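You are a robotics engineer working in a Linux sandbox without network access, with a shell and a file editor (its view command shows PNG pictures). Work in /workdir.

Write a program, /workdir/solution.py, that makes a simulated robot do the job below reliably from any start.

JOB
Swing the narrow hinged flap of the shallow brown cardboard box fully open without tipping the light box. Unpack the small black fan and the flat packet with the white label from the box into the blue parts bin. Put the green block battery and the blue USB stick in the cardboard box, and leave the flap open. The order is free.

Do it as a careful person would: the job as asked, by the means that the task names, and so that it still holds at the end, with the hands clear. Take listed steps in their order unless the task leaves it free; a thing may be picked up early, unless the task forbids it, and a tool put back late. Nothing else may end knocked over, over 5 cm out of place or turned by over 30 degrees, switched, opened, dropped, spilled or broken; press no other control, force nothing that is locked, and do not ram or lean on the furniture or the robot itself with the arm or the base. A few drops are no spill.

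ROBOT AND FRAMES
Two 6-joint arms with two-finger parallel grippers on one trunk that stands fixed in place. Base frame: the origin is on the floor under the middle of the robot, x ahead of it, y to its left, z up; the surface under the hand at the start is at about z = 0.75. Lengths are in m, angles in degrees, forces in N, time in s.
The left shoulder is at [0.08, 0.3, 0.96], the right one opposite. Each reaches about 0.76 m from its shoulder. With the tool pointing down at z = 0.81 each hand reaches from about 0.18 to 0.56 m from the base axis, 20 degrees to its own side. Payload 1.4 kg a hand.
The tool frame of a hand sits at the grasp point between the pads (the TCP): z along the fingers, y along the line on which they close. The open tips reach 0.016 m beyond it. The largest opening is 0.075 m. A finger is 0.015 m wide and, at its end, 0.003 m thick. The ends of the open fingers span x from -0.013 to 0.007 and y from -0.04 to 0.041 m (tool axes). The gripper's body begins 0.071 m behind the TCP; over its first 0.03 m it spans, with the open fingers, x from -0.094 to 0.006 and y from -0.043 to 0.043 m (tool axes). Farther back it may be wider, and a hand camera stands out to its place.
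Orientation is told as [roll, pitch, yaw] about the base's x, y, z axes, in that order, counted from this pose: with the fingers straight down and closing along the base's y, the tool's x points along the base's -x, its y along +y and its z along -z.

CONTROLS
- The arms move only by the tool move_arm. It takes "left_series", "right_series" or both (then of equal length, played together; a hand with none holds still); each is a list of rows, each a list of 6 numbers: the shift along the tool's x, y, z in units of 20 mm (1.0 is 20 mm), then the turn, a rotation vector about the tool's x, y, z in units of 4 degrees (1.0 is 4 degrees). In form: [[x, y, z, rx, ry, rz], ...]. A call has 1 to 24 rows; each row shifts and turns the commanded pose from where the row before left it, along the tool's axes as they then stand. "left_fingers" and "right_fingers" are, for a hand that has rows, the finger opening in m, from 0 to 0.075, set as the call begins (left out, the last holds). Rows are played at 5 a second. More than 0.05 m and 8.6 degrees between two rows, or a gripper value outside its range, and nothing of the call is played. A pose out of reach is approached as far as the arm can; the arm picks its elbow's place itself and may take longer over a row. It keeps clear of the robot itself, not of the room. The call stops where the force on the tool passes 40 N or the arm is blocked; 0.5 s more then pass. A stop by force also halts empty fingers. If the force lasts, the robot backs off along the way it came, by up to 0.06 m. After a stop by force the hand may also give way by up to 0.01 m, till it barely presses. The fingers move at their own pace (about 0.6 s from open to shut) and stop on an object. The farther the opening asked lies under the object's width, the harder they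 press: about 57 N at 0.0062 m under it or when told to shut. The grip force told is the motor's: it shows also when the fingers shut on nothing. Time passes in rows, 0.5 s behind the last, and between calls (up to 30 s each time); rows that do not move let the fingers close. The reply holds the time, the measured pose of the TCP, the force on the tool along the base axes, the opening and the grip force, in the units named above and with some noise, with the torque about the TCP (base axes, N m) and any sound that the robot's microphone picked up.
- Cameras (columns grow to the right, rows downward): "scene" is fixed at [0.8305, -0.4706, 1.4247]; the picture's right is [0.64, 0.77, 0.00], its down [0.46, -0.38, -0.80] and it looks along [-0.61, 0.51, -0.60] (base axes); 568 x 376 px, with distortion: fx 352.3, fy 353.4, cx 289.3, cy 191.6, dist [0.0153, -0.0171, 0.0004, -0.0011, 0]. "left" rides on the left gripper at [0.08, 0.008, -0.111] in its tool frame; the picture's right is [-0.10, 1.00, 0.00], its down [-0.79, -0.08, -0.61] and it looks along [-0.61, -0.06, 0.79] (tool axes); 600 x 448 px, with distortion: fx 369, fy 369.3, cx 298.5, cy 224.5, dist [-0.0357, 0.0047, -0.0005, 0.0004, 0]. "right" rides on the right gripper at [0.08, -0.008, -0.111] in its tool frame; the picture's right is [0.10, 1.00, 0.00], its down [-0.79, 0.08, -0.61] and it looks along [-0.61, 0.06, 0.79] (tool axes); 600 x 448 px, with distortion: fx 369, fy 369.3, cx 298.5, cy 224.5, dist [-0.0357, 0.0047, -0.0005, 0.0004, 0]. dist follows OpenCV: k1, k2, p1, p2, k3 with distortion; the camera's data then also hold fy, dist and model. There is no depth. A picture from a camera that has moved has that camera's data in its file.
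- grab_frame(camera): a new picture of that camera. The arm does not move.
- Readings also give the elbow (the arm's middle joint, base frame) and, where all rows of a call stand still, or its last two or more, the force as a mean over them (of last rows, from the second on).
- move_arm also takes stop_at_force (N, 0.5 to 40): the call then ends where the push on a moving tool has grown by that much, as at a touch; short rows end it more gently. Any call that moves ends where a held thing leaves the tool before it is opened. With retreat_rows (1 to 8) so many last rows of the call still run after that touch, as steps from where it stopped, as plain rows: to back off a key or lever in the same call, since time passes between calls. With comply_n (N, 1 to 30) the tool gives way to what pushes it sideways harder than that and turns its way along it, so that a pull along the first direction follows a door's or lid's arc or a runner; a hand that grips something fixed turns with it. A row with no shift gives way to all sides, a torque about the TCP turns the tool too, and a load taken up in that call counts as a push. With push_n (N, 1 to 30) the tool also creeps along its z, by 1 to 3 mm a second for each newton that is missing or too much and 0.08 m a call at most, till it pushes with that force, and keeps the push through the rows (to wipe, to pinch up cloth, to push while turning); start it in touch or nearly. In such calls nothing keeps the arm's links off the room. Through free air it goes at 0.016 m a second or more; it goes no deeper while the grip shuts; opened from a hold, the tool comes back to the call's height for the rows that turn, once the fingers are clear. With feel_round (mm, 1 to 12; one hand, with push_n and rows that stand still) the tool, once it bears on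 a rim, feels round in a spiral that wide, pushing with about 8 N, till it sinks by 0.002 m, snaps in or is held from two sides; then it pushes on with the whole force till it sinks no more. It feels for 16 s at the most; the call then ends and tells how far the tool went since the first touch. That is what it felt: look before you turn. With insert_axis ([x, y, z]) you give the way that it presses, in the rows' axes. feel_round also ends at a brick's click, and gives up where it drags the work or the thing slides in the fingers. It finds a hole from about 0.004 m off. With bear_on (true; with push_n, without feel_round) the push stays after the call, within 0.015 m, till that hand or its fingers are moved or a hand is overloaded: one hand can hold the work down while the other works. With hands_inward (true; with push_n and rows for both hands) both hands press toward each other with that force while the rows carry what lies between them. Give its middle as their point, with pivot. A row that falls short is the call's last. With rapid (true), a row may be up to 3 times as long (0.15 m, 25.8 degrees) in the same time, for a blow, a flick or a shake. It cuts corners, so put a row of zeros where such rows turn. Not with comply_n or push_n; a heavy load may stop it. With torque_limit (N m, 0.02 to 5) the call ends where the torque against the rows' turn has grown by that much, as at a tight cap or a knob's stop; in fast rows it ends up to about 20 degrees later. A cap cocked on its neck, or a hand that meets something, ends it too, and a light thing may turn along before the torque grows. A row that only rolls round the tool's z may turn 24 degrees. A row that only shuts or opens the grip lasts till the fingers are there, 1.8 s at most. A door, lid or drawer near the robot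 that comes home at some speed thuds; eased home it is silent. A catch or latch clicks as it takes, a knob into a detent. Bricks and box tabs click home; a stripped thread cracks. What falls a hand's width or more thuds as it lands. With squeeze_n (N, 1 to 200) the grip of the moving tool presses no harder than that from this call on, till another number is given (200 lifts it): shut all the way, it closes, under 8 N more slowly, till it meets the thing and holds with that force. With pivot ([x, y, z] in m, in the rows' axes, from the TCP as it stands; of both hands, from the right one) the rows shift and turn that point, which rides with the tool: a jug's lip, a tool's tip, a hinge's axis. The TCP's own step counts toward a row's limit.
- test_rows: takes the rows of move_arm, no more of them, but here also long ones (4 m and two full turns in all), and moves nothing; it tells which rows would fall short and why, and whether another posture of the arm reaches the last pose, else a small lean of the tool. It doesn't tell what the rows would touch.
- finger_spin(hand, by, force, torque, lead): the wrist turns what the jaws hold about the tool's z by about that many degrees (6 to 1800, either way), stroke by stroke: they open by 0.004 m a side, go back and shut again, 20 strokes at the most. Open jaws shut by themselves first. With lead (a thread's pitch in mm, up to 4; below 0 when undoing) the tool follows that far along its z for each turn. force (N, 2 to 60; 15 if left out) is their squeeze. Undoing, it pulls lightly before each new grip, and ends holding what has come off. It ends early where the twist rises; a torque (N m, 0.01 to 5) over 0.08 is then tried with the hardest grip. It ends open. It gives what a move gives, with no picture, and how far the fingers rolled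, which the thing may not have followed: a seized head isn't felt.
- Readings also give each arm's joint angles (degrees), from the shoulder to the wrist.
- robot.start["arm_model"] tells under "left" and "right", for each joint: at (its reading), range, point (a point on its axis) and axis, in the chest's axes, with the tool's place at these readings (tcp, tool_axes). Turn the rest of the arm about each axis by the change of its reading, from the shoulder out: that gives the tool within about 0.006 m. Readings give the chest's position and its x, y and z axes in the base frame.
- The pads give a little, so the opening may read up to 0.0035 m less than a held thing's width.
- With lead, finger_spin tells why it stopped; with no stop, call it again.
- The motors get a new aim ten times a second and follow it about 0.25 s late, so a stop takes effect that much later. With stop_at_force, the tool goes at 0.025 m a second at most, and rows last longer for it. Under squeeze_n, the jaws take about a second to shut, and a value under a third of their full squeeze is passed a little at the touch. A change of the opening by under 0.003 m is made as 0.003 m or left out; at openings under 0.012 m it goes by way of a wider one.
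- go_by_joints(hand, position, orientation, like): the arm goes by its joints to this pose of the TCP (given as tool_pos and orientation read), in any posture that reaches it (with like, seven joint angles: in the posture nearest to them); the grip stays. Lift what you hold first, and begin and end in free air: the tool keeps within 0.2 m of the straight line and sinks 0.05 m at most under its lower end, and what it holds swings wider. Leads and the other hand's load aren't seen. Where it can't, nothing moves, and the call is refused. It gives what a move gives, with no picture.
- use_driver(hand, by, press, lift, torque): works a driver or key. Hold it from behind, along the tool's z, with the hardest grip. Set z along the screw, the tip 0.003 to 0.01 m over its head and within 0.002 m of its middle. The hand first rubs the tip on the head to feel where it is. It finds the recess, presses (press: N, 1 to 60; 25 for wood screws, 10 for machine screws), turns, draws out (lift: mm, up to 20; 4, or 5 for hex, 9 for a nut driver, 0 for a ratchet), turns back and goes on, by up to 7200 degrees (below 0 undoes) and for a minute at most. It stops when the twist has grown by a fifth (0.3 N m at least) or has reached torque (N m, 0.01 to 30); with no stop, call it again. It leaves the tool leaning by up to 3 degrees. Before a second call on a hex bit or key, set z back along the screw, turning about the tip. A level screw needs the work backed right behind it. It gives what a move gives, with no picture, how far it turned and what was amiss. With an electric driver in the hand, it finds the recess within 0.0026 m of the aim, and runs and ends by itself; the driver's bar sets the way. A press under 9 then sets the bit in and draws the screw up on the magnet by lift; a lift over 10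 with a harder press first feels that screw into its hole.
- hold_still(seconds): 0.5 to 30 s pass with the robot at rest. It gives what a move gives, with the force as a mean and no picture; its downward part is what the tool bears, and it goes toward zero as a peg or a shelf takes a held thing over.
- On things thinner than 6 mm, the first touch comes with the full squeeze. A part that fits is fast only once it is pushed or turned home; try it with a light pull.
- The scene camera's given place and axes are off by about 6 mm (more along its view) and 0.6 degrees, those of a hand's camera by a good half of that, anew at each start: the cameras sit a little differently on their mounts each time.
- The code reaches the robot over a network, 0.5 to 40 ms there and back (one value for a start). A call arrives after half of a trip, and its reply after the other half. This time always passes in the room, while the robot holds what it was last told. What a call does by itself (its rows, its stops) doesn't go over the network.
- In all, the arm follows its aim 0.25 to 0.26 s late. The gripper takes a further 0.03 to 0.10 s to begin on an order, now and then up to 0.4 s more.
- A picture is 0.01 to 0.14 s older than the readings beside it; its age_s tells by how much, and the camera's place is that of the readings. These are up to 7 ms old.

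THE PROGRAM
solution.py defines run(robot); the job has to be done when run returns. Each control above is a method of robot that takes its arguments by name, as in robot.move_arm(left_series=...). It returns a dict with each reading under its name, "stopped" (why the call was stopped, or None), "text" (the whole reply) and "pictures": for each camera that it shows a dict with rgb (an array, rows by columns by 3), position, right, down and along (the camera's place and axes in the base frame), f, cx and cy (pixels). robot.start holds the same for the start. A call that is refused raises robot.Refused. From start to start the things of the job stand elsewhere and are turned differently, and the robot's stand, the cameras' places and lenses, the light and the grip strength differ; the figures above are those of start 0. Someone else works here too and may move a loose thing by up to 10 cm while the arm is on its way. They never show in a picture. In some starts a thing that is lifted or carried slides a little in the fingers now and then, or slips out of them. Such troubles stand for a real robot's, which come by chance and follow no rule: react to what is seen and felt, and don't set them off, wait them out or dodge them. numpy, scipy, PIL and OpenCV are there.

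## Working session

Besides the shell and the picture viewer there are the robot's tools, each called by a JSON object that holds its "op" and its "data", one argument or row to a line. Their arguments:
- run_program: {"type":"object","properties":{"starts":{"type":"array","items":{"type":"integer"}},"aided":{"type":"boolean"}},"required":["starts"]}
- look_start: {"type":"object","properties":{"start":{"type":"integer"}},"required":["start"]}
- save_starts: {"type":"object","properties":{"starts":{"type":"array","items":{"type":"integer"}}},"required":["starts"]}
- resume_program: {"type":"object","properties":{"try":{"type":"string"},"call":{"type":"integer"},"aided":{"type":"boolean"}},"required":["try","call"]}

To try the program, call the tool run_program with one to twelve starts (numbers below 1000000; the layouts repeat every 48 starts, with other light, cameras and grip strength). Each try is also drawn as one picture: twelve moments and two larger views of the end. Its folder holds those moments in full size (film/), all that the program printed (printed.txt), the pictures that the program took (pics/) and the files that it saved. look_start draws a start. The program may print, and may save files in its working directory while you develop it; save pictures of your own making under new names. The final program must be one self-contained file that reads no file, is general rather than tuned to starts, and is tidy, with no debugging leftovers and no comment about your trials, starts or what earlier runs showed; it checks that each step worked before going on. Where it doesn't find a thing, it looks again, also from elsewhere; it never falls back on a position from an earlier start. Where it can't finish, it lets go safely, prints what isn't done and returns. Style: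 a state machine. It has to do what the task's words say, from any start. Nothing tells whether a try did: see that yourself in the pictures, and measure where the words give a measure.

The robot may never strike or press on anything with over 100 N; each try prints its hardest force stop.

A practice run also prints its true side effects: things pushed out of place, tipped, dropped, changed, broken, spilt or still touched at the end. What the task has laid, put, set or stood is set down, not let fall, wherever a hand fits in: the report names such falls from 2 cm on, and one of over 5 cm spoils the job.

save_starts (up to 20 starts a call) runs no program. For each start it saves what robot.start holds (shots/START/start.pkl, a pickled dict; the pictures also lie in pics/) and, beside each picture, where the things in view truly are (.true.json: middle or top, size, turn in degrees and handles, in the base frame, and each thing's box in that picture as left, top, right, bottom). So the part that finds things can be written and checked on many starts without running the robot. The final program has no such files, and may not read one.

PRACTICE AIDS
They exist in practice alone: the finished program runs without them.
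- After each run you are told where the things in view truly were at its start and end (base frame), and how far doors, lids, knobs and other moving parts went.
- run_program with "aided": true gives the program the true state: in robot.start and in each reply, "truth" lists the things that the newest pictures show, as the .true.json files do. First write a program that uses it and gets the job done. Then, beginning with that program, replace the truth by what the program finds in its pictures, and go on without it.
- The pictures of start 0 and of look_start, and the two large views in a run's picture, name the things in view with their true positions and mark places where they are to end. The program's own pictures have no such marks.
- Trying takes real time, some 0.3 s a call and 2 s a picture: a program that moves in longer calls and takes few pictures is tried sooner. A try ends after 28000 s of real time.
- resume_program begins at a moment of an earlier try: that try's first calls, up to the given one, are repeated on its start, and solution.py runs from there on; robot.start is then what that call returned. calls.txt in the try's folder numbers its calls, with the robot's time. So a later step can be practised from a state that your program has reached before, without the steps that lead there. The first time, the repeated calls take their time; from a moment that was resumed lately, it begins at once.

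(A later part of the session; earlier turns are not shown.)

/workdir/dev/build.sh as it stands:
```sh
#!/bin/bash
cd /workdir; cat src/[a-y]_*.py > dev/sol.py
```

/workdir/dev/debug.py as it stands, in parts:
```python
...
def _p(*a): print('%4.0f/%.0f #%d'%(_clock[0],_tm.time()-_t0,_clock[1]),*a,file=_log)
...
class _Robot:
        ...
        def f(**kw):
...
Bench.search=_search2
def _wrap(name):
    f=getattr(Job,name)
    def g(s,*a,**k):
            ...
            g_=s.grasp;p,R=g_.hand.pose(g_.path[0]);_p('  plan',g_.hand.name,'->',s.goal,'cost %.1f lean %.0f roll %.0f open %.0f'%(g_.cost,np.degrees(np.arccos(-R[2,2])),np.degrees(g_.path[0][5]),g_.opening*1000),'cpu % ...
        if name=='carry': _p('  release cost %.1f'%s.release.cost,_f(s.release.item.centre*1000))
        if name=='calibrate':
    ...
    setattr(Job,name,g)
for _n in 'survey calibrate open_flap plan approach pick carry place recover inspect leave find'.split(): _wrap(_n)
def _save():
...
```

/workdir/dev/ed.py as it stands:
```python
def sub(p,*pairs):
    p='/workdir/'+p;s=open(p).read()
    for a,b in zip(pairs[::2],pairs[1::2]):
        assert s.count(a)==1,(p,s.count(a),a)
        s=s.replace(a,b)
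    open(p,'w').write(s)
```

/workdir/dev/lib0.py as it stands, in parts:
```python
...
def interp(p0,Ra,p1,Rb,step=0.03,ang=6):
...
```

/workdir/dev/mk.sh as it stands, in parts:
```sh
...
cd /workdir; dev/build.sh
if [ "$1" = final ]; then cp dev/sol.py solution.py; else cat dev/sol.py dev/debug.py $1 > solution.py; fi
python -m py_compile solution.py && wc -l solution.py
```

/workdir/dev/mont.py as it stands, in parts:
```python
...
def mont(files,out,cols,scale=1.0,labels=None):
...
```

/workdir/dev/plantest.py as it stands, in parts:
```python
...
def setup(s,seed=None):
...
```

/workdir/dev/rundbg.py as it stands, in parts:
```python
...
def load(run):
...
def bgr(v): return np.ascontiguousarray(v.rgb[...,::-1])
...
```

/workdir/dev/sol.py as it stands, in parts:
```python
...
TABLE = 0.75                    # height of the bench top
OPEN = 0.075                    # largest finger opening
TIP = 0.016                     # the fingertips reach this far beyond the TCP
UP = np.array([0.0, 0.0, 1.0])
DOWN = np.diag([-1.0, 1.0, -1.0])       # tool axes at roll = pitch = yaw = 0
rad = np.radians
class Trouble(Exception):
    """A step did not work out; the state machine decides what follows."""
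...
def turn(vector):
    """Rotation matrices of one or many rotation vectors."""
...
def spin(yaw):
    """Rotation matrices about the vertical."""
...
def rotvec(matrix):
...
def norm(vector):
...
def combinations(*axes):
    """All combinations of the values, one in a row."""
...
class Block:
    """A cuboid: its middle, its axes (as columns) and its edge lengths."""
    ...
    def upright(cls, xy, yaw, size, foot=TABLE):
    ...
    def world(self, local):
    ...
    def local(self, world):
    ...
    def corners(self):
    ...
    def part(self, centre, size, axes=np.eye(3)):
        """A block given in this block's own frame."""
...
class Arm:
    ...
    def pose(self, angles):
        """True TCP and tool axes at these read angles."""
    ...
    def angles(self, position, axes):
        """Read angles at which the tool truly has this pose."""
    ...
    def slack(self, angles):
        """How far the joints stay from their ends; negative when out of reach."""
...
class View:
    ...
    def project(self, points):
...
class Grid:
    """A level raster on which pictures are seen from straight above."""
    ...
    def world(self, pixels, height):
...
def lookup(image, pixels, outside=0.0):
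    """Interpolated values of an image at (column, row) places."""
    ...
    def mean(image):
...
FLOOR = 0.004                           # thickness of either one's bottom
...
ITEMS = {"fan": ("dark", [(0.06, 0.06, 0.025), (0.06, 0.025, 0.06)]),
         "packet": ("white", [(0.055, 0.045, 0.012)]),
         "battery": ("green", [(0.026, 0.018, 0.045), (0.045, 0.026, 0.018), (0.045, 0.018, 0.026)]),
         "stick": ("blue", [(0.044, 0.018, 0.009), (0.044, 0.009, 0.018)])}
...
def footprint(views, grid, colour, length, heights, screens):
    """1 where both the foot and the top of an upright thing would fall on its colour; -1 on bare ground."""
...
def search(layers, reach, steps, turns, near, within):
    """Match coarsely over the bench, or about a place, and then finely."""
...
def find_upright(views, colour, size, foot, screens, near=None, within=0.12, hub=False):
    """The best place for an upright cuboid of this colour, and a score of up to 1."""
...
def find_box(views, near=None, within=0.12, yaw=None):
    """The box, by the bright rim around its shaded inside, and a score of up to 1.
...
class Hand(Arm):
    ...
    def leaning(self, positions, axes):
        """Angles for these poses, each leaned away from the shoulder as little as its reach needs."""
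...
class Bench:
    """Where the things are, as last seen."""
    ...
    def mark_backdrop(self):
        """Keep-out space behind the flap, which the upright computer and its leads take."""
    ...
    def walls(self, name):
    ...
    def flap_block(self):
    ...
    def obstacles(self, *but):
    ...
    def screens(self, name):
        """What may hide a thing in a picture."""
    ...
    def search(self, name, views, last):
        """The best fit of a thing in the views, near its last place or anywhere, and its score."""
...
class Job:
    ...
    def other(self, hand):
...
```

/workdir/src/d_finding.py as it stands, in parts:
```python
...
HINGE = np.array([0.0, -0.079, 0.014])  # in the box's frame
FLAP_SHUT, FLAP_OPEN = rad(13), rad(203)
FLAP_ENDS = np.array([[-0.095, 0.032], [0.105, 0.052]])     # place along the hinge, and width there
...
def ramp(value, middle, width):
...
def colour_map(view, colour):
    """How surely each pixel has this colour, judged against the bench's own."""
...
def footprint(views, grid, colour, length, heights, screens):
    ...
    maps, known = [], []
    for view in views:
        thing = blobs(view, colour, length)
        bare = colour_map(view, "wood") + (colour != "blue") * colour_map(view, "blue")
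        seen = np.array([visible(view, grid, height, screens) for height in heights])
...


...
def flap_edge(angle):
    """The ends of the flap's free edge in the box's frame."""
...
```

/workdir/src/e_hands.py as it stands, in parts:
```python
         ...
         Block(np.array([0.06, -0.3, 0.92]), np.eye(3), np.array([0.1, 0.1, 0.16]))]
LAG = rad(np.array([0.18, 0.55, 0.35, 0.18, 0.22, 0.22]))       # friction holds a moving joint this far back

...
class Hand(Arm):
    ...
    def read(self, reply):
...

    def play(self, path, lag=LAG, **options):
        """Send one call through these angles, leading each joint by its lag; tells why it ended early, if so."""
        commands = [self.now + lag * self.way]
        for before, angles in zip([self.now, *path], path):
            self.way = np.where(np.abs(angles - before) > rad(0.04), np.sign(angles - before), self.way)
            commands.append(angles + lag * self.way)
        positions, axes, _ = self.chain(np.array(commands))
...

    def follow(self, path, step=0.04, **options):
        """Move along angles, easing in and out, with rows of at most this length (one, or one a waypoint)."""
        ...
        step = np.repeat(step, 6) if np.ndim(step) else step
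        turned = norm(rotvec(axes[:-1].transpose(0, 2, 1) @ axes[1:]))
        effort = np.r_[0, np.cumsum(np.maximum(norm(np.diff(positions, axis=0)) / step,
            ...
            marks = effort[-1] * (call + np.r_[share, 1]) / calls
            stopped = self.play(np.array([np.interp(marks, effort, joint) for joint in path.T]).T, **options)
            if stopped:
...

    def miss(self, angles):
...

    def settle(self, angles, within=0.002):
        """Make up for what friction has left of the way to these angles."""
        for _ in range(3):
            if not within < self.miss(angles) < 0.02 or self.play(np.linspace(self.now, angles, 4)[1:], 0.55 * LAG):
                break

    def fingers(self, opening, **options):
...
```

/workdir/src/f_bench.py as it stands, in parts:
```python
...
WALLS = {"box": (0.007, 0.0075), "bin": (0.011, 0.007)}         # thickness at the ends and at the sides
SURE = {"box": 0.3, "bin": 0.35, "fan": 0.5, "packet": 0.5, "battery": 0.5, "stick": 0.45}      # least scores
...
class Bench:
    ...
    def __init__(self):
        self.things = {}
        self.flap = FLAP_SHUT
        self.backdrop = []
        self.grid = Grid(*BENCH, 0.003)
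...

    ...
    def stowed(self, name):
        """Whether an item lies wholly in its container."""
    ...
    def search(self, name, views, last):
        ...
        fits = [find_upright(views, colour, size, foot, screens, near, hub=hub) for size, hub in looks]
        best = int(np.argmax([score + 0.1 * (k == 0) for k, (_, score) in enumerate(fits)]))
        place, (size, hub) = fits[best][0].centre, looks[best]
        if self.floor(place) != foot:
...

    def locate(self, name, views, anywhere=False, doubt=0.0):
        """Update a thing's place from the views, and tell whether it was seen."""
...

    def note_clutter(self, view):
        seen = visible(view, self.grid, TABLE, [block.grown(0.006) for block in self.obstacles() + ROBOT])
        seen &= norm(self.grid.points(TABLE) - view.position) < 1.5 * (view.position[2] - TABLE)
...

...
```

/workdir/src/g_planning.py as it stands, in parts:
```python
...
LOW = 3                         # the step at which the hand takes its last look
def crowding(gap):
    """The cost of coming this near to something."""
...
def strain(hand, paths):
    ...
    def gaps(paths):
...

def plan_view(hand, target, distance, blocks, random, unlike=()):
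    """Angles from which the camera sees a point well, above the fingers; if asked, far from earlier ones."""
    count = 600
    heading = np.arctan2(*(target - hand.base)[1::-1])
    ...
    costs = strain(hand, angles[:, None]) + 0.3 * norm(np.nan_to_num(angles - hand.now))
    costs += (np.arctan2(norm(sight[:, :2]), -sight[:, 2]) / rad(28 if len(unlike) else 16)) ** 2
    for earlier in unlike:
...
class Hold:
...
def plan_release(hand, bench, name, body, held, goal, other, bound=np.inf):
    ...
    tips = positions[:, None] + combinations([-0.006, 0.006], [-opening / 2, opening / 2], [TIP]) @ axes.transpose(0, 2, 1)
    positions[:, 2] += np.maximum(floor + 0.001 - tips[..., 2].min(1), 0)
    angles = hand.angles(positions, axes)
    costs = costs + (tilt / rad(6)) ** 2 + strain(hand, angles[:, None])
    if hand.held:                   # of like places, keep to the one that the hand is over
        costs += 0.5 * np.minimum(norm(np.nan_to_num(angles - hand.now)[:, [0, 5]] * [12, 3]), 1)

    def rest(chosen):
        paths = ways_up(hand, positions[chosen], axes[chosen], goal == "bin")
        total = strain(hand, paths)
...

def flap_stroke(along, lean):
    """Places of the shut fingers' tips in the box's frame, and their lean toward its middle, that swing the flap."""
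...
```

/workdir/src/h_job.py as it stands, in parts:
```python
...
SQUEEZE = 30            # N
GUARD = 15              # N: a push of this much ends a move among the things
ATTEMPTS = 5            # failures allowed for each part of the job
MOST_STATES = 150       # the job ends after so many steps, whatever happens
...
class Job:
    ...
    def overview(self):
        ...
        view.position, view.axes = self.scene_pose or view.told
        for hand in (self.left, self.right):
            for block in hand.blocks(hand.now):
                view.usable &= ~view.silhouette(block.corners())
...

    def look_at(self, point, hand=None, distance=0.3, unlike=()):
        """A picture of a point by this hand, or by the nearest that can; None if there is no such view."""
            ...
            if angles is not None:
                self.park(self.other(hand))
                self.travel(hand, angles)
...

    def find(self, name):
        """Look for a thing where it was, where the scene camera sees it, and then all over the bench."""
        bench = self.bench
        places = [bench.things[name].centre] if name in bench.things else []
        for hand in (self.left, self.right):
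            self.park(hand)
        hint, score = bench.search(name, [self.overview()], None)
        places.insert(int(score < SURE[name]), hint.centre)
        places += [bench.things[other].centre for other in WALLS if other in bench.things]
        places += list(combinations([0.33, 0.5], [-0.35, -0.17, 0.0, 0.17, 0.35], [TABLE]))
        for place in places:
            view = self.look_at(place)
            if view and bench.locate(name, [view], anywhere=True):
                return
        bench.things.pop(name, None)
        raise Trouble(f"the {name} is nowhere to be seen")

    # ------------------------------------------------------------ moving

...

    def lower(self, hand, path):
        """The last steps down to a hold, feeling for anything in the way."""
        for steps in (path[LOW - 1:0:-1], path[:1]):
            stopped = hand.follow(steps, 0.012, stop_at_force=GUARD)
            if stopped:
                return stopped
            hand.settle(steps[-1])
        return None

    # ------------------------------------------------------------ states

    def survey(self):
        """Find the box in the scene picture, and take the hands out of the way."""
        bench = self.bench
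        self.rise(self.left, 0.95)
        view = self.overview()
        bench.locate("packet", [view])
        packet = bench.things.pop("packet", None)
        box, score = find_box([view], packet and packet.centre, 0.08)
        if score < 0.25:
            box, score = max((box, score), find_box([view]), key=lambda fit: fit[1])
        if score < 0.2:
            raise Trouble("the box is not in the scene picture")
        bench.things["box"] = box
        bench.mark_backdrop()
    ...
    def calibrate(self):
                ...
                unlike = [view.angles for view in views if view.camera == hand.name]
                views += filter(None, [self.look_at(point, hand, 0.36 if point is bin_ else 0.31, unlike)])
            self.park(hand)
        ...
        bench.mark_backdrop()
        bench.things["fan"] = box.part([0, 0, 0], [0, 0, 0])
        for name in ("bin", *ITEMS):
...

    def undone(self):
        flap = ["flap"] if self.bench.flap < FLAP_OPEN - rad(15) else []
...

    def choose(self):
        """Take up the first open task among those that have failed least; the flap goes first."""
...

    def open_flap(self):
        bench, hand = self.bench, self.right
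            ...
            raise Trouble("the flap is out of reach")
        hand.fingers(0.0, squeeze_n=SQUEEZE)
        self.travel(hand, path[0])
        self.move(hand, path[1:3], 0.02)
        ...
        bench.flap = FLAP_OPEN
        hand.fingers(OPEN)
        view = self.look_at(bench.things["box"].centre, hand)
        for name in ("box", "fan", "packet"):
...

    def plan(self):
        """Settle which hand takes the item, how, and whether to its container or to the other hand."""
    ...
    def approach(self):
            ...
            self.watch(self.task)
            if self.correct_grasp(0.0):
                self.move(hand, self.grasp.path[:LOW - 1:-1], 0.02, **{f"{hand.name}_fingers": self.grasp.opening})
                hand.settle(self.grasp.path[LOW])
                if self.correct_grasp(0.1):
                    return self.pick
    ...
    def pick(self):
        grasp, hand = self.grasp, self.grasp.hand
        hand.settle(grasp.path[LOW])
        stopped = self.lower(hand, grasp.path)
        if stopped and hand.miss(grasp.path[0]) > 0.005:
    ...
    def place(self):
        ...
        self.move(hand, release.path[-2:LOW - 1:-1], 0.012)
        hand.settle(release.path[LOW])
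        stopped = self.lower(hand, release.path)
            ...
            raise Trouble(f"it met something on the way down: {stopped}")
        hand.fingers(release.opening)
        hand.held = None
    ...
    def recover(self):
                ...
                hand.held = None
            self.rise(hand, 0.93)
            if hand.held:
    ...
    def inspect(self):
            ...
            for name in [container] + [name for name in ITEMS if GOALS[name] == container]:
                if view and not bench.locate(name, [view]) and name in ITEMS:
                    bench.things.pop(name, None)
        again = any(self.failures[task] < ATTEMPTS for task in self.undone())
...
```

View /workdir/v/a.png

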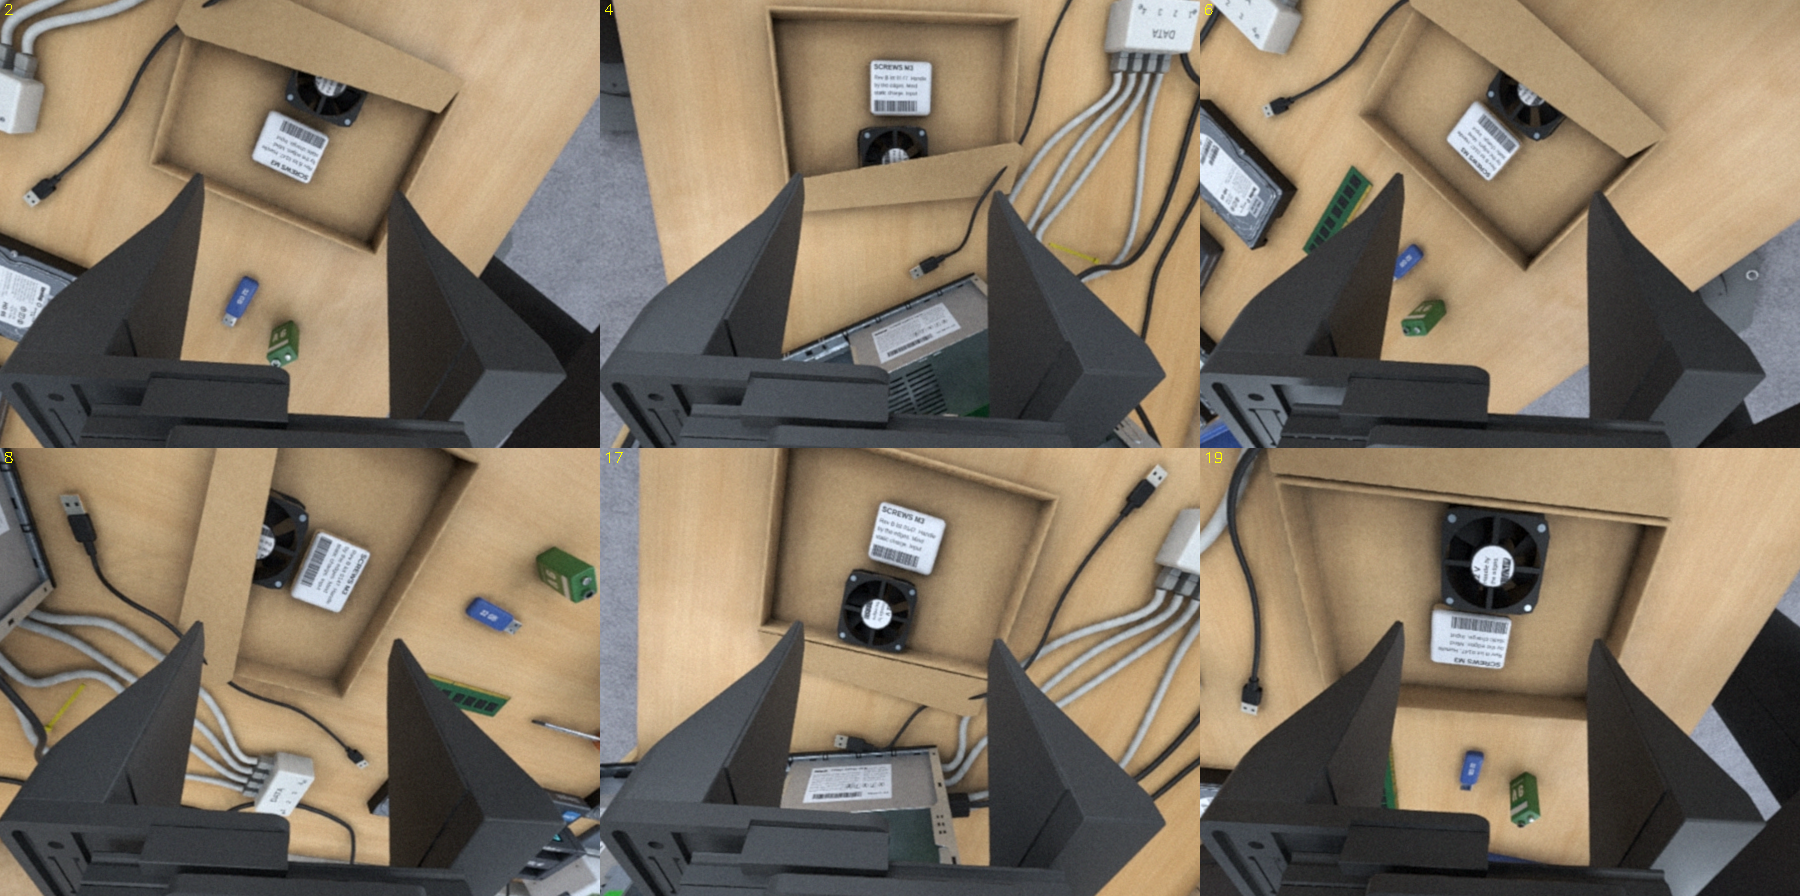

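```bash
cd /workdir && python - <<'E'
import sys;sys.path.insert(0,'dev')
from ed import sub
s=open('src/e_hands.py').read()
a=s.index('        turned = norm(rotvec(');b=s.index('            stopped = self.play(np.array([np.interp(marks')
s=s[:a]+'''        turned = np.maximum(norm(rotvec(axes[:-1].transpose(0, 2, 1) @ axes[1:])), np.abs(np.diff(path.T)).max(0) / 2)
        effort = np.r_[0, np.cumsum(np.maximum(norm(np.diff(positions, axis=0)) / step,
                                               turned / np.minimum(rad(7), 8 * step)) + 1e-9)]
        calls = int(effort[-1] // 20) + 1
        rows = np.arange(max(6, int(effort[-1] / calls) + 5))
        speeds = np.minimum(np.minimum((rows + 1) / 2, (rows[::-1] + 0.5) / 5), 1)      # a sudden halt overshoots
        for call in range(calls):
            marks = effort[-1] * (call + np.cumsum(speeds) / speeds.sum()) / calls
'''+s[b:]
open('src/e_hands.py','w').write(s)
sub('src/e_hands.py','def play(self, path, lag=LAG, **options):','def play(self, path, **options):','[self.now + lag * self.way]','[self.now + LAG * self.way]','angles + lag * self.way','angles + LAG * self.way',
'self.play(np.linspace(self.now, angles, 4)[1:], 0.55 * LAG)','self.follow([angles])','[0.18, 0.55, 0.35, 0.18, 0.22, 0.22]','[0.17, 0.42, 0.3, 0.17, 0.2, 0.2]','for _ in range(3):\n            if not within','for _ in range(2):\n            if not within')
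E
dev/build.sh; cat > dev/t1.py <<'E'
from rundbg import *
for run,fan in (('012_start1',(456,-217)),('012_start4',(456,-167)),('012_start5',(506,-167))):
    d=load(run);V=[v for v in d.views[2:16] if v.camera=='right'];B=Bench()
    box,sc=find_box(V,np.array([*fan,0])/1000);B.things['box']=box;B.mark_backdrop();last=box.part([0,0,0],[0,0,0])
    o=[]
    for vs in [V]+[[v] for v in V]:
        b,sc=B.search('fan',vs,last);o.append('%.2f %s %d|%d'%(sc,np.round(box.local(b.centre)[:2]*1000),np.degrees(b.yaw-box.yaw)%90,b.size[2]*1000))
    print(run,*o,sep='\n   ')
E
export OMP_NUM_THREADS=1; cd dev; python t1.py
```

```text
012_start1
   0.47 [-10. -22.] 7|60
   0.58 [ -6. -23.] 4|60
   0.27 [ 3. 26.] 86|60
   0.58 [-18. -23.] 5|60
   0.34 [ -6. -29.] 42|25
   0.35 [-19. -30.] 5|60
   0.24 [-104.   -4.] 2|60
   0.36 [-20. -29.] 5|60
012_start4
   0.39 [-10. -19.] 5|60
   0.60 [ -5. -22.] 3|60
   0.28 [-98. 133.] 22|60
   0.57 [-11. -19.] 8|60
   0.24 [14. 71.] 0|60
   0.51 [-29. -24.] 6|60
   0.24 [ -9. -39.] 87|25
   0.32 [-3.  8.] 83|25
012_start5
   0.42 [ -9. -20.] 2|60
   0.63 [-10. -21.] 5|60
   0.25 [-99. 150.] 15|60
   0.53 [ -9. -16.] 7|60
   0.29 [ -8. -37.] 82|25
   0.50 [-27. -23.] 5|60
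   0.27 [ -9. -38.] 86|25
   0.33 [-2.  8.] 84|25
```

```bash
cd /workdir/dev && export OMP_NUM_THREADS=1; cat > t1.py <<'E'
from rundbg import *
ims=[]
for run,fan in (('012_start1',(456,-217)),('012_start4',(456,-167)),('012_start5',(506,-167))):
    d=load(run);V=[v for v in d.views[2:16] if v.camera=='right'];B=Bench()
    box,sc=find_box(V,np.array([*fan,0])/1000);B.things['box']=box;B.mark_backdrop();last=box.part([0,0,0],[0,0,0])
    o=[]
    for scr in ([B.flap_block()],[]):
      for vs in [V]+[[v] for v in V[::2]]:
        b,sc=find_upright(vs,'dark',ITEMS['fan'][1][0],TABLE+FLOOR,scr+B.walls('box'),box.centre,0.06);o.append('%.2f %s %d'%(sc,np.round(box.local(b.centre)[:2]*1000),np.degrees(b.yaw-box.yaw)%90))
    print(run,*o,sep='  ')
    g=Grid(box.centre-0.13,box.centre+0.13,0.001)
    for vs in (V,V[:1],V[4:5]):
        ims.append(cv2.cvtColor(np.uint8(127+127*footprint(vs,g,'dark',0.06,[0.754,0.779],B.screens('fan')))[::-1],8))
mont(ims,'../v/a.png',9,0.8)
E
python t1.py
```

```text
012_start1  0.31 [-5. -8.] 80  0.33 [-3. -2.] 79  0.32 [-6. -2.] 84  0.31 [-5.  8.] 86  0.32 [-6.  7.] 89  0.43 [ -7. -11.] 86  0.47 [ -6. -14.] 82  0.48 [ -7. -12.] 86  0.43 [-7. -9.] 86  0.45 [-7. -9.] 86
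012_start4  0.32 [-6. -9.] 81  0.33 [-4. -3.] 79  0.32 [-7. -3.] 85  0.29 [-8. -0.] 87  0.32 [-3.  8.] 83  0.43 [ -7. -15.] 85  0.46 [ -6. -15.] 81  0.47 [ -8. -14.] 87  0.48 [ -9. -12.] 1  0.40 [-6. -6.] 81
012_start5  0.34 [ -6. -30.] 42  0.33 [-4. -2.] 82  0.32 [-5. -4.] 84  0.30 [-7. -0.] 86  0.33 [-2.  8.] 84  0.43 [ -7. -15.] 86  0.47 [ -6. -14.] 84  0.46 [ -7. -15.] 86  0.47 [ -9. -12.] 0  0.41 [-5. -6.] 82
```

View /workdir/v/a.png

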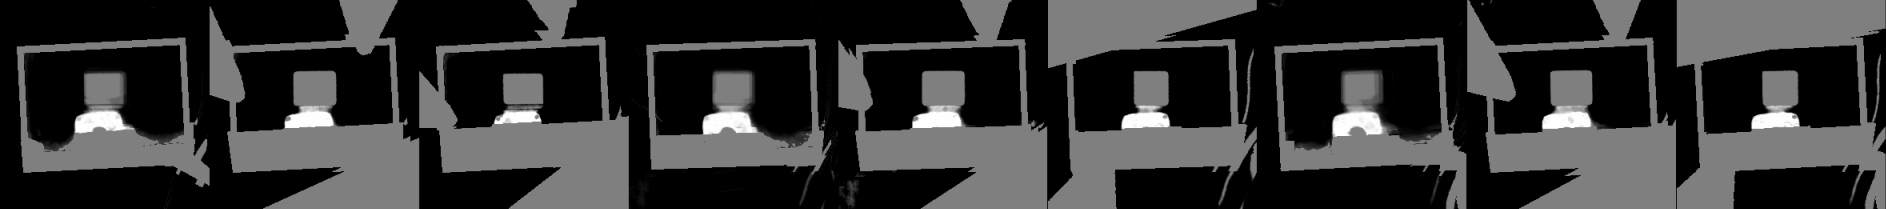

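```bash
cd /workdir && export OMP_NUM_THREADS=1; python - <<'E'
import sys;sys.path.insert(0,'dev')
from ed import sub
sub('src/d_finding.py','''colour_map(view, "wood") + (colour != "blue") * colour_map(view, "blue")''','''sum(colour_map(view, other) for other in ("wood", "blue", "white") if other != colour)''')
s=open('src/g_planning.py').read()
s=s[:s.index('def flap_stroke')]+'''def flap_stroke(along, lean, last_lean):
    """Places of the shut fingers' tips in the box's frame, and their lean toward its middle, that swing the flap."""
    width = np.interp(along, *FLAP_ENDS.T)
    radius = width - 0.011
    dip = [(width + 0.045, 0.085), (width + 0.025, 0.04), (width + 0.012, 0.005), (width + 0.008, -0.013),
           (radius, -0.013), (radius, 0.0)]
    swing = np.linspace(rad(20), FLAP_OPEN, 12)
    arc = np.c_[np.cos(swing), np.sin(swing)] * radius + np.outer(ramp(swing, rad(160), rad(60)), [0, 0.002])
    away = arc[-1] + [[0, 0.02], [0.01, 0.06], [0.03, 0.11]]
    section = np.vstack([dip, arc, away])
    leans = np.interp(np.r_[[0] * len(dip), swing, [np.inf] * len(away)], rad([70, 190]), [lean, last_lean])
    return HINGE + np.c_[np.full(len(section), along), section], leans


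def plan_flap(hand, bench, other):
    """Angles that slip the fingertips under the flap's edge and swing it over; and their cost."""
    box, blocks = bench.things["box"], bench.obstacles("flap") + other.blocks(other.rest())
    strokes = combinations(np.arange(-0.08, 0.071, 0.01), rad([45, 38]), rad([15, 28]))
    turns = combinations(rad([0, -12, 12, -24, 24, -33, 33]), rad([0, 20, -20, 180, 200, 160]))
    tips, leans = (np.repeat(part, len(turns), 0) for part in zip(*[flap_stroke(*stroke) for stroke in strokes]))
    (along, lean, last_lean), (pitch, roll) = np.repeat(strokes, len(turns), 0).T, np.tile(turns, (len(strokes), 1)).T
    axes = box.axes @ turn(leans[..., None] * [-1, 0, 0]) @ (turn(np.outer(pitch, [0, 1, 0])) @ spin(roll) @ DOWN)[:, None]
    positions = box.world(tips) - TIP * axes[..., 2]
    paths = hand.angles(positions, axes)
    costs = strain(hand, paths[:, 1:-2]) + ((along - 0.05) / 0.08) ** 2 + (pitch / rad(16)) ** 2
    costs += 2 * (lean < rad(40)) + (last_lean > rad(20)) + 10 * np.sin(roll) ** 2
    costs[axes[:, 0, :, 0] @ box.axes[:, 1] > 0.01] = np.inf         # the fingers' broad side must not face the flap
    free = np.ix_(np.isfinite(costs), [0, -2, -1])
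    paths[free] = hand.leaning(positions[free], axes[free])
    index, total = cheapest(costs + strain(hand, paths), lambda chosen: crowding(
        path_gaps(hand, paths[chosen][:, np.r_[:6, 9:21:3, 17]], blocks, 0.0).min(1)), batch=24)
    return (None if index is None else paths[index]), total


'''
open('src/g_planning.py','w').write(s)
E
dev/build.sh; cd dev; python t1.py; cat > t2.py <<'E'
from plantest import *
seen=set()
for s in range(48):
    if s in (19,34): continue
    st,H,B=setup(s,s);box=B.things['box'];key=tuple(np.round([*box.centre[:2],box.yaw],2))
    if key in seen: continue
    seen.add(key);o=[];t0=time.time()
    for a,b in ((H['right'],H['left']),(H['left'],H['right'])):
        p,c=plan_flap(a,B,b)
        if p is None: o.append('none');continue
        P,R=a.pose(p[4]);z=box.axes.T@R[:,2];x=box.axes.T@R[:,0]
        o.append('%.1f x%.2f z%s x%s gap%.0f'%(c,box.local(P+TIP*R[:,2])[0],z.round(2),x.round(2),1000*a.gaps(p,B.obstacles('flap'),0.0).min()))
    print(s,np.round(key,2),' | '.join(o),'%.1fs'%(time.time()-t0),flush=True)
E
python t2.py
```

```text
012_start1  0.35 [ -5. -30.] 38  0.31 [ -3. -29.] 30  0.32 [ -8. -30.] 88  0.26 [-76. -52.] 1  0.25 [-10. -33.] 86  0.38 [ -8. -13.] 86  0.45 [ -6. -18.] 79  0.44 [ -8. -13.] 86  0.35 [ -8. -10.] 86  0.37 [ -8. -10.] 86
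012_start4  0.35 [ -5. -30.] 33  0.32 [ -3. -28.] 32  0.34 [ -6. -31.] 31  0.31 [ -7. -31.] 35  0.21 [-77. -48.] 89  0.41 [ -8. -20.] 81  0.45 [ -7. -19.] 78  0.44 [ -8. -16.] 87  0.42 [ -9. -15.] 87  0.30 [-7. -7.] 83
012_start5  0.38 [ -8. -26.] 35  0.33 [ -3. -28.] 35  0.36 [ -5. -30.] 34  0.31 [ -5. -31.] 32  0.23 [-77. -48.] 0  0.41 [ -8. -19.] 86  0.46 [ -6. -18.] 79  0.43 [ -6. -18.] 82  0.42 [ -8. -15.] 86  0.32 [-7. -7.] 86
0 [ 0.42 -0.18  0.03] 1.1 x0.05 z[ 0.21 -0.69 -0.69] x[-0.98 -0.15 -0.15] gap11 | none 0.4s
1 [ 0.46 -0.18  0.03] 2.6 x0.05 z[ 0.21 -0.6  -0.77] x[-0.98 -0.13 -0.16] gap14 | none 0.4s
2 [ 0.62 -0.18  0.03] 6.6 x-0.07 z[ 0.41 -0.65 -0.65] x[-0.86 -0.03 -0.51] gap10 | none 0.4s
3 [ 0.24 -0.42 -0.75] 2.7 x0.04 z[ 0.21 -0.69 -0.69] x[-0.98 -0.15 -0.15] gap7 | none 0.5s
4 [ 0.46 -0.12  0.03] 2.7 x0.06 z[ 0.41 -0.65 -0.65] x[-0.91 -0.29 -0.29] gap11 | none 0.7s
5 [ 0.52 -0.12  0.03] 5.5 x0.06 z[ 0.54 -0.59 -0.59] x[-0.84 -0.39 -0.39] gap9 | 12.2 x-0.06 z[ 0.41 -0.56 -0.72] x[-0.86 -0.5  -0.09] gap4 0.6s
6 [ 0.28 -0.45 -0.75] 1.1 x0.05 z[ 0.21 -0.69 -0.69] x[-0.98 -0.15 -0.15] gap11 | none 0.3s
7 [ 0.56 -0.12  0.03] 6.6 x-0.07 z[ 0.41 -0.65 -0.65] x[-0.86 -0.03 -0.51] gap10 | 13.9 x-0.06 z[ 0.54 -0.52 -0.66] x[-0.79 -0.58 -0.19] gap4 0.4s
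11 [ 0.62 -0.08  0.03] 8.6 x-0.06 z[ 0.54 -0.59 -0.59] x[-0.79 -0.12 -0.6 ] gap9 | 13.8 x-0.06 z[ 0.54 -0.52 -0.66] x[-0.79 -0.58 -0.19] gap4 0.3s
12 [ 0.52 -0.18  0.03] 3.3 x0.05 z[ 0.41 -0.65 -0.65] x[-0.91 -0.29 -0.29] gap9 | none 0.3s
31 [ 0.46 -0.22  0.03] 1.1 x0.05 z[ 0.21 -0.69 -0.69] x[-0.98 -0.15 -0.15] gap11 | none 0.3s
```

```bash
cd /workdir && export OMP_NUM_THREADS=1; python - <<'E'
import sys;sys.path.insert(0,'dev')
s=open('src/d_finding.py').read().rstrip()+'''


def flap_fits(view, box, angles):
    """For each angle of the flap, how much of its free edge shows as a step in the picture's brightness."""
    ends = box.world([flap_edge(angle) for angle in angles])
    line = view.project(np.linspace(ends[:, 0], ends[:, 1], 44, axis=1)[:, 3:-3])
    across = (line[:, -1] - line[:, 0])[:, ::-1] * [1, -1]
    across = (across / norm(across)[:, None])[:, None]
    light = view.log.mean(2)
    seen = lookup(view.usable, line) > 0.5
    fits = []
    for shift in (-2, -1, 0, 1, 2):
        far, near, near_too, far_too = (lookup(light, line + (shift + side) * across) for side in (-4.5, -1.5, 1.5, 4.5))
        step = near_too - near - (near - far + far_too - near_too) / 2       # soft shadows don't count
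        fits.append(np.abs((np.tanh(step / 0.05) * seen).sum(1)) / np.maximum(seen.sum(1), 20) - 0.03 * abs(shift))
    return np.max(fits, 0)


'''
open('src/d_finding.py','w').write(s)
E
dev/build.sh; cd dev; cat > t1.py <<'E'
from rundbg import *
A=rad(np.arange(1,222,4))
for run,sel in (('012_start1',range(2,40)),('012_start4',range(17,26)),('012_start5',range(17,21))):
    d=load(run);box=d.things['box'];print(run)
    for k in sel:
        v=d.views[k]
        if v.camera!='right': continue
        p=v.project(box.world([HINGE]))[0]
        if not(0<p[0]<600 and 0<p[1]<300): continue
        b,sc=find_box([v],box.centre,0.02,box.yaw);f=flap_fits(v,b,A);r=b.local(v.position)-HINGE
        print('%2d %.2f dir%4.0f d%.2f'%(k,sc,np.degrees(np.arctan2(r[2],r[1])),norm(r)),''.join(' 123456789#'[int(np.clip(x,0,1)*10)] for x in f),'%.0f %.2f'%(np.degrees(A[f.argmax()]),f.max()))
print(' '*22+''.join('%-10d'%a for a in range(1,222,40)))
E
python t1.py
```

```text
012_start1
 2 0.56 dir  78 d0.31 99997752     1   17881  1 1 11                       1   9 1.00
 4 0.66 dir  75 d0.34 99998761    1   3899811211   1     111 11 1 11       1   9 1.00
 6 0.54 dir  88 d0.30 5543234343          4995       1 11              11   11 89 0.95
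 8 0.44 dir  87 d0.27 777655653111      11899 1  1   1 11      1   111    111  85 1.00
17 0.56 dir  69 d0.32 111 1111121132789991   1135561 1  111 11    1111676522   65 0.97
19 0.42 dir 102 d0.21   1  111  1 1  11 211 112741    1                        101 0.78
20 0.38 dir 106 d0.15 121231111111  111  13 11588     1    22           1 223  101 0.85
32 0.57 dir  50 d0.28 1 2122351 79992123 121   212222111111 222  11 1111122113 49 1.00
012_start4
17 0.67 dir  63 d0.34 11233322325558##931    121  1 22111 111 12111  1 11111   57 1.00
23 0.62 dir  74 d0.30 22222222112 49995784                                   1 57 0.97
25 0.40 dir  93 d0.23 122222211111197232  2125   1   1  1                1   1 53 0.90
012_start5
19 0.37 dir  51 d0.28 21123145229992111  11 188886631     2355888871      1111 45 0.97
                      1         41        81        121       161       201       
```

```bash
cd /workdir/dev && export OMP_NUM_THREADS=1; cat > t3.py <<'E'
from rundbg import *
d=load('012_start1');box=d.things['box'];ims=[]
for k in (4,17,32):
    v=d.views[k];b,sc=find_box([v],box.centre,0.02,box.yaw);im=np.uint8(np.clip((bgr(v).astype(int)-[40,70,100])*2.2,0,255))
    ims.append(im.copy())
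    for a,c in ((13,(0,0,255)),(199,(255,0,0))):
        for p in v.project(b.world(np.linspace(*flap_edge(rad(a)),12))): cv2.circle(im,tuple(np.int32(p*16)),20,c,-1,16,4)
    for p in v.project(b.world(np.linspace(HINGE-[0.1,0,0],HINGE+[0.1,0,0],12))): cv2.circle(im,tuple(np.int32(p*16)),20,(0,255,0),-1,16,4)
    ims[-1]=im
mont(ims,'../v/a.png',3,1)
E
python t3.py
```

```text
(no output)
```

View /workdir/v/a.png

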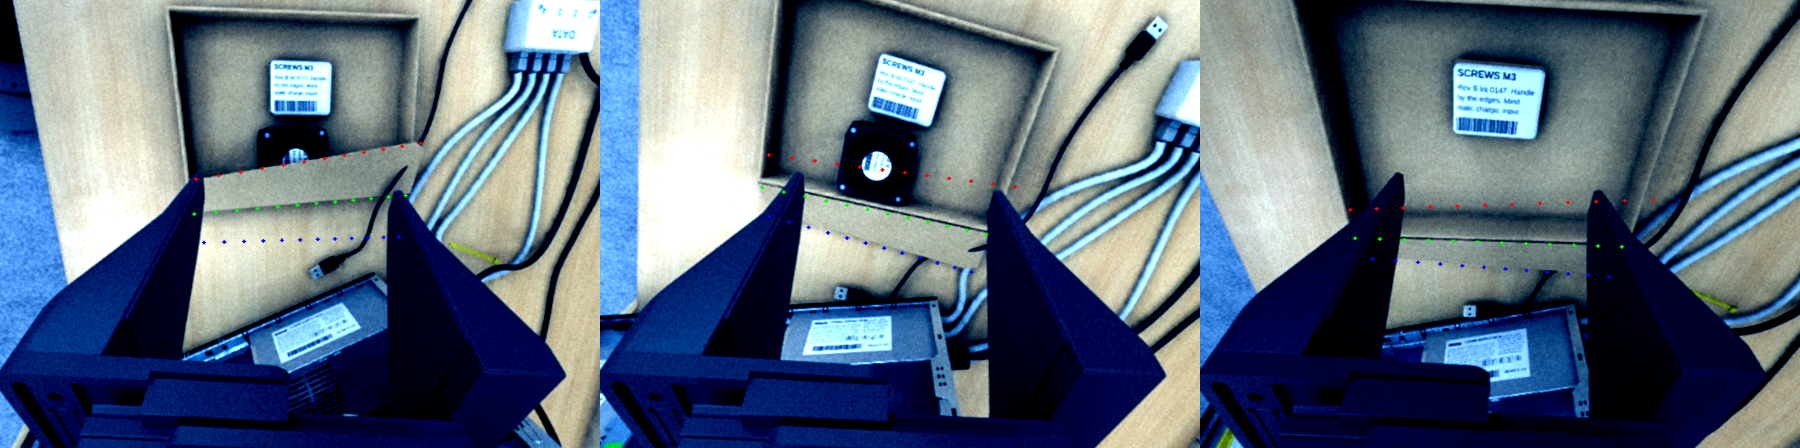

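```bash
cd /workdir && export OMP_NUM_THREADS=1; python - <<'E'
import sys;sys.path.insert(0,'dev')
from ed import sub
s=open('src/d_finding.py').read().rstrip()+'''


def flap_angle(views, box):
    """The flap's angle that the views agree on. Lying open, its edge is faint against the bench."""
    angles = np.arange(FLAP_SHUT, FLAP_OPEN + 0.01, rad(5))
    fits = []
    for view in views:
        _, across, above = box.local(view.position) - HINGE
        edge_on = np.abs(angles - np.arctan2(above, across)) < rad(22)      # the edge then merges with the rim
        fits.append(np.where(edge_on, 0.7, flap_fits(view, box, angles)))
    return angles[np.argmax(np.min(fits, 0) + 0.75 * (angles > FLAP_OPEN - rad(12)))]


'''
open('src/d_finding.py','w').write(s)
sub('src/f_bench.py',
'''        self.things = {}
''','''        self.things = {}
        self.lost = {}                  # where things were last, that are no longer there
''',
'''        best = int(np.argmax([score + 0.1 * (k == 0) for k, (_, score) in enumerate(fits)]))
''','''        usual = tuple(last.size) if last else sizes[0]
        best = int(np.argmax([score + 0.1 * (size == usual) + 0.08 * hub for (_, score), (size, hub) in zip(fits, looks)]))
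''',
'''    def note_clutter(self, view):
''','''    def locate_covered_fan(self, views):
        """Under the shut flap only the fan's place along the hinge shows; take it to reach back to the wall."""
        box, size = self.things["box"], ITEMS["fan"][1][0]
        fan, score = find_upright(views, "dark", size, TABLE + FLOOR, self.walls("box"), box.centre, 0.06)
        if score > 0.25:
            place = box.world([box.local(fan.centre)[0], HINGE[1] + WALLS["box"][1] + size[1] / 2, 0])
            self.things["fan"] = Block.upright(place, box.yaw, size, TABLE + FLOOR)

    def lose(self, name):
        if name in self.things:
            self.lost[name] = self.things.pop(name).centre

    def note_clutter(self, view):
''')
sub('src/g_planning.py',
'''def plan_view(hand, target, distance, blocks, random, unlike=()):
    """Angles from which the camera sees a point well, above the fingers; if asked, far from earlier ones."""
''','''def plan_view(hand, target, blocks, random, distance=0.3, toward=UP, unlike=()):
    """Angles from which the camera sees a point well, above the fingers; if asked, far from earlier ones."""
''',
'np.arctan2(norm(sight[:, :2]), -sight[:, 2]) / rad(28','norm(sight + toward) / rad(28',
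'blocks, 0.0).min(1)), batch=24)','blocks, 0.0, floor=TABLE).min(1)), batch=24)')
s=open('src/h_job.py').read()
def between(a,b,new):
    global s
    i=s.index(a);j=s.index(b,i);s=s[:i]+new+s[j:]
between('GUARD = 15','ATTEMPTS','')
between('    def look_at(','                self.park(self.other(hand))','''    def look_at(self, point, hand=None, **wishes):
        """A picture of a point by this hand, or by the nearest that can; None if there is no such view."""
        for hand in [hand] if hand else sorted((self.left, self.right), key=lambda one: norm(one.base - point)):
            angles = plan_view(hand, point, self.bench.obstacles(), self.random, **wishes)
            if angles is not None:
''')
between('    def find(self','    # ------------------------------------------------------------ moving','''    def find(self, name):
        """Look for a thing where it was, where the scene camera sees it, and then all over the bench."""
        bench = self.bench
        bench.lose(name)
        for hand in (self.left, self.right):
            self.park(hand)
        hint, score = bench.search(name, [self.overview()], None)
        places = [bench.lost[name]] if name in bench.lost else []
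        places.insert(int(score < SURE[name]), hint.centre)
        places += [bench.things[other].centre for other in WALLS if other in bench.things]
        places += list(combinations([0.33, 0.5], [-0.35, -0.17, 0.0, 0.17, 0.35], [TABLE]))
        for place in places:
            view = self.look_at(place)
            if view and bench.locate(name, [view]):
                return
        raise Trouble(f"the {name} is nowhere to be seen")

''')
between('    def lower(self','    # ------------------------------------------------------------ states','''    def lower(self, hand, path):
        """The last steps down to a hold. The arm is soft, so what is in the way holds it up: tells by how much."""
        hand.settle(path[LOW], 0.003)
        for steps in (path[LOW - 1:0:-1], path[:1]):
            self.move(hand, steps, 0.01)
            if hand.miss(steps[-1]) > 0.009:
                break
        else:
            hand.settle(path[0], tries=1)
        return hand.miss(path[0])

    def let_go(self, hand):
        """Set the held item down right below the hand."""
        position, axes = hand.pose(hand.now)
        drop = (position + hand.held.corners() @ axes.T)[:, 2].min() - TABLE
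        for way in np.linspace(position, position - drop * UP, int(drop / 0.02) + 2)[1:]:
            angles = hand.leaning(way, axes)
            if hand.slack(angles) < 0 or hand.follow([angles], 0.01) or hand.miss(angles) > 0.009:
                break
        hand.fingers(min(OPEN, hand.width + 0.012))
        hand.held = None
        self.rise(hand, position[2])

''')
between('                views += filter(None','            self.park(hand)','''                distance = 0.36 if point is bin_ else 0.31
                views += filter(None, [self.look_at(point, hand, distance=distance, unlike=unlike)])
''')
between('        bench.things["fan"] = box.part','        for view in views:\n            bench.note','''        for name in ("bin", "packet", "battery", "stick"):
            if not bench.locate(name, views, anywhere=True):
                bench.lose(name)
        bench.locate_covered_fan([view for view in views if view.camera == "right"])
''')
between('    def open_flap(self','    def plan(self','''    def see_box(self, tilt):
        """A picture of the box from above, or tilted to face the hinge, with the box and what is in it located."""
        for _ in range(2):
            box = self.bench.things["box"]
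            view = self.look_at(box.world(HINGE / 2), self.right, toward=box.axes @ [0, np.sin(tilt), np.cos(tilt)])
            if view and self.bench.locate("box", [view]):
                return view
            self.park(self.right)
            self.bench.locate("box", [self.overview()])
        raise Trouble("the box is not to be seen")

    def open_flap(self):
        """Slip the shut fingertips under the flap's edge, and take it round the hinge to its stop."""
        bench, hand = self.bench, self.right
        view = self.see_box(0.0)
        bench.locate("packet", [view])
        bench.locate_covered_fan([view])
        box, (path, _) = bench.things["box"], plan_flap(hand, bench, self.left)
        if path is None:
            raise Trouble("the flap is out of reach")
        hand.fingers(0.0, squeeze_n=SQUEEZE)
        self.travel(hand, path[0])
        seen, score = bench.search("box", [self.look(hand), self.overview()], box)
        if score > SURE["box"] and norm(seen.centre - box.centre) > 0.012:
            bench.things["box"] = seen
            raise Trouble("the box has been moved")
        self.move(hand, path[1:3], 0.02)
        hand.settle(path[2])
        for angles in path[3:5]:
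            self.move(hand, [angles], 0.006)
            if hand.miss(angles) > 0.008:
                raise Trouble("the fingers met something under the flap")
        self.move(hand, path[5:18], 0.007)
        hand.settle(path[17], tries=1)
        self.move(hand, path[18:], 0.02)
        bench.flap = FLAP_OPEN
        hand.fingers(OPEN)
        return self.check_flap

    def check_flap(self):
        bench = self.bench
        views = [self.see_box(rad(35)), self.see_box(rad(-8))]
        bench.flap = flap_angle(views, bench.things["box"])
        if self.flap_shut():
            raise Trouble(f"it stands at {np.degrees(bench.flap):.0f} degrees")
        for name in ("fan", "packet"):
            if not bench.stowed(name) and not bench.locate(name, views):
                bench.lose(name)
        return self.choose

''')
between('    def undone(self','    def choose','''    def flap_shut(self):
        return self.bench.flap < FLAP_OPEN - rad(15)

    def undone(self):
        return (["flap"] if self.flap_shut() else []) + [name for name in ITEMS if not self.bench.stowed(name)]

''')
between('        hand.settle(grasp.path[LOW])\n        stopped','        hand.fingers(0.0, squeeze_n=SQUEEZE)\n        position','''        if self.lower(hand, grasp.path) > 0.007:
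            raise Trouble("the fingers met something on the way down")
''')
between('        hand.settle(release.path[LOW])','        hand.fingers(release.opening)','''        held_up = self.lower(hand, release.path)
        if not self.gripping(hand):
            raise Trouble("it slipped out of the fingers")
        if held_up > 0.015:
            raise Trouble("it met something on the way down")
''')
between('        for hand in (self.left, self.right):\n            hand.play([hand.now])','            self.rise(hand, 0.93)','''        reply = self.robot.hold_still(seconds=1.0)
        for hand in (self.left, self.right):
            hand.read(reply)
            if hand.held and not self.gripping(hand):
                self.bench.lost[self.task] = np.array([*hand.pose(hand.now)[0][:2], TABLE])
                hand.held = None
''')
s=s.replace('''            hand.fingers(OPEN)
        if not self.surveyed''','''            if hand.width < OPEN - 0.002:
                hand.fingers(OPEN)
        if not self.surveyed''')
s=s.replace('''                if view and not bench.locate(name, [view]) and name in ITEMS:
                    bench.things.pop(name, None)''','''                if view and not bench.locate(name, [view]) and name in ITEMS:
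                    bench.lose(name)''')
s=s.replace('''            try:
                self.park(hand)
            except''','''            try:
                if hand.held:
                    self.let_go(hand)
                self.park(hand)
            except''')
s=s.replace('''                hand.settle(self.grasp.path[LOW])
                if self.correct''','''                if self.correct''')
open('src/h_job.py','w').write(s)
sub('src/e_hands.py','def settle(self, angles, within=0.002):','def settle(self, angles, within=0.002, tries=2):','for _ in range(2):\n            if not within','for _ in range(tries):\n            if not within')
sub('src/g_planning.py','''    positions[:, 2] += np.maximum(floor + 0.001 - tips[..., 2].min(1), 0)
''','''    positions[:, 2] += np.maximum(floor - tips[..., 2].min(1), -0.002)       # a little too deep, to touch for sure
''')
sub('dev/debug.py',"open_flap plan","open_flap check_flap let_go plan","        if name=='carry'","        if name=='check_flap': _p('  flap %.0f'%np.degrees(s.bench.flap))\n        if name=='carry'",
"def _wrap(name):","_ff=flap_fits\ndef flap_fits(v,b,A):\n    f=_ff(v,b,A);r=b.local(v.position)-HINGE;_p('  fits dir%4.0f'%np.degrees(np.arctan2(r[2],r[1])),''.join(' 123456789#'[int(np.clip(x,0,1)*10)] for x in f));return f\ndef _wrap(name):")
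E
cat > dev/runsum.sh <<'E'
#!/bin/bash
# short digest of runs: dev/runsum.sh 015
cd /workdir; for d in runs/$1_*; do echo "== $d $(tail -1 $d/log.txt | cut -c1-16)"; grep -E 'TROUBLE|!!|  plan |FIND|  flap |fits|LET_GO' $d/log.txt | cut -c1-${2:-130}; done
E
chmod +x dev/runsum.sh; dev/mk.sh
```

```text
1727 solution.py
```

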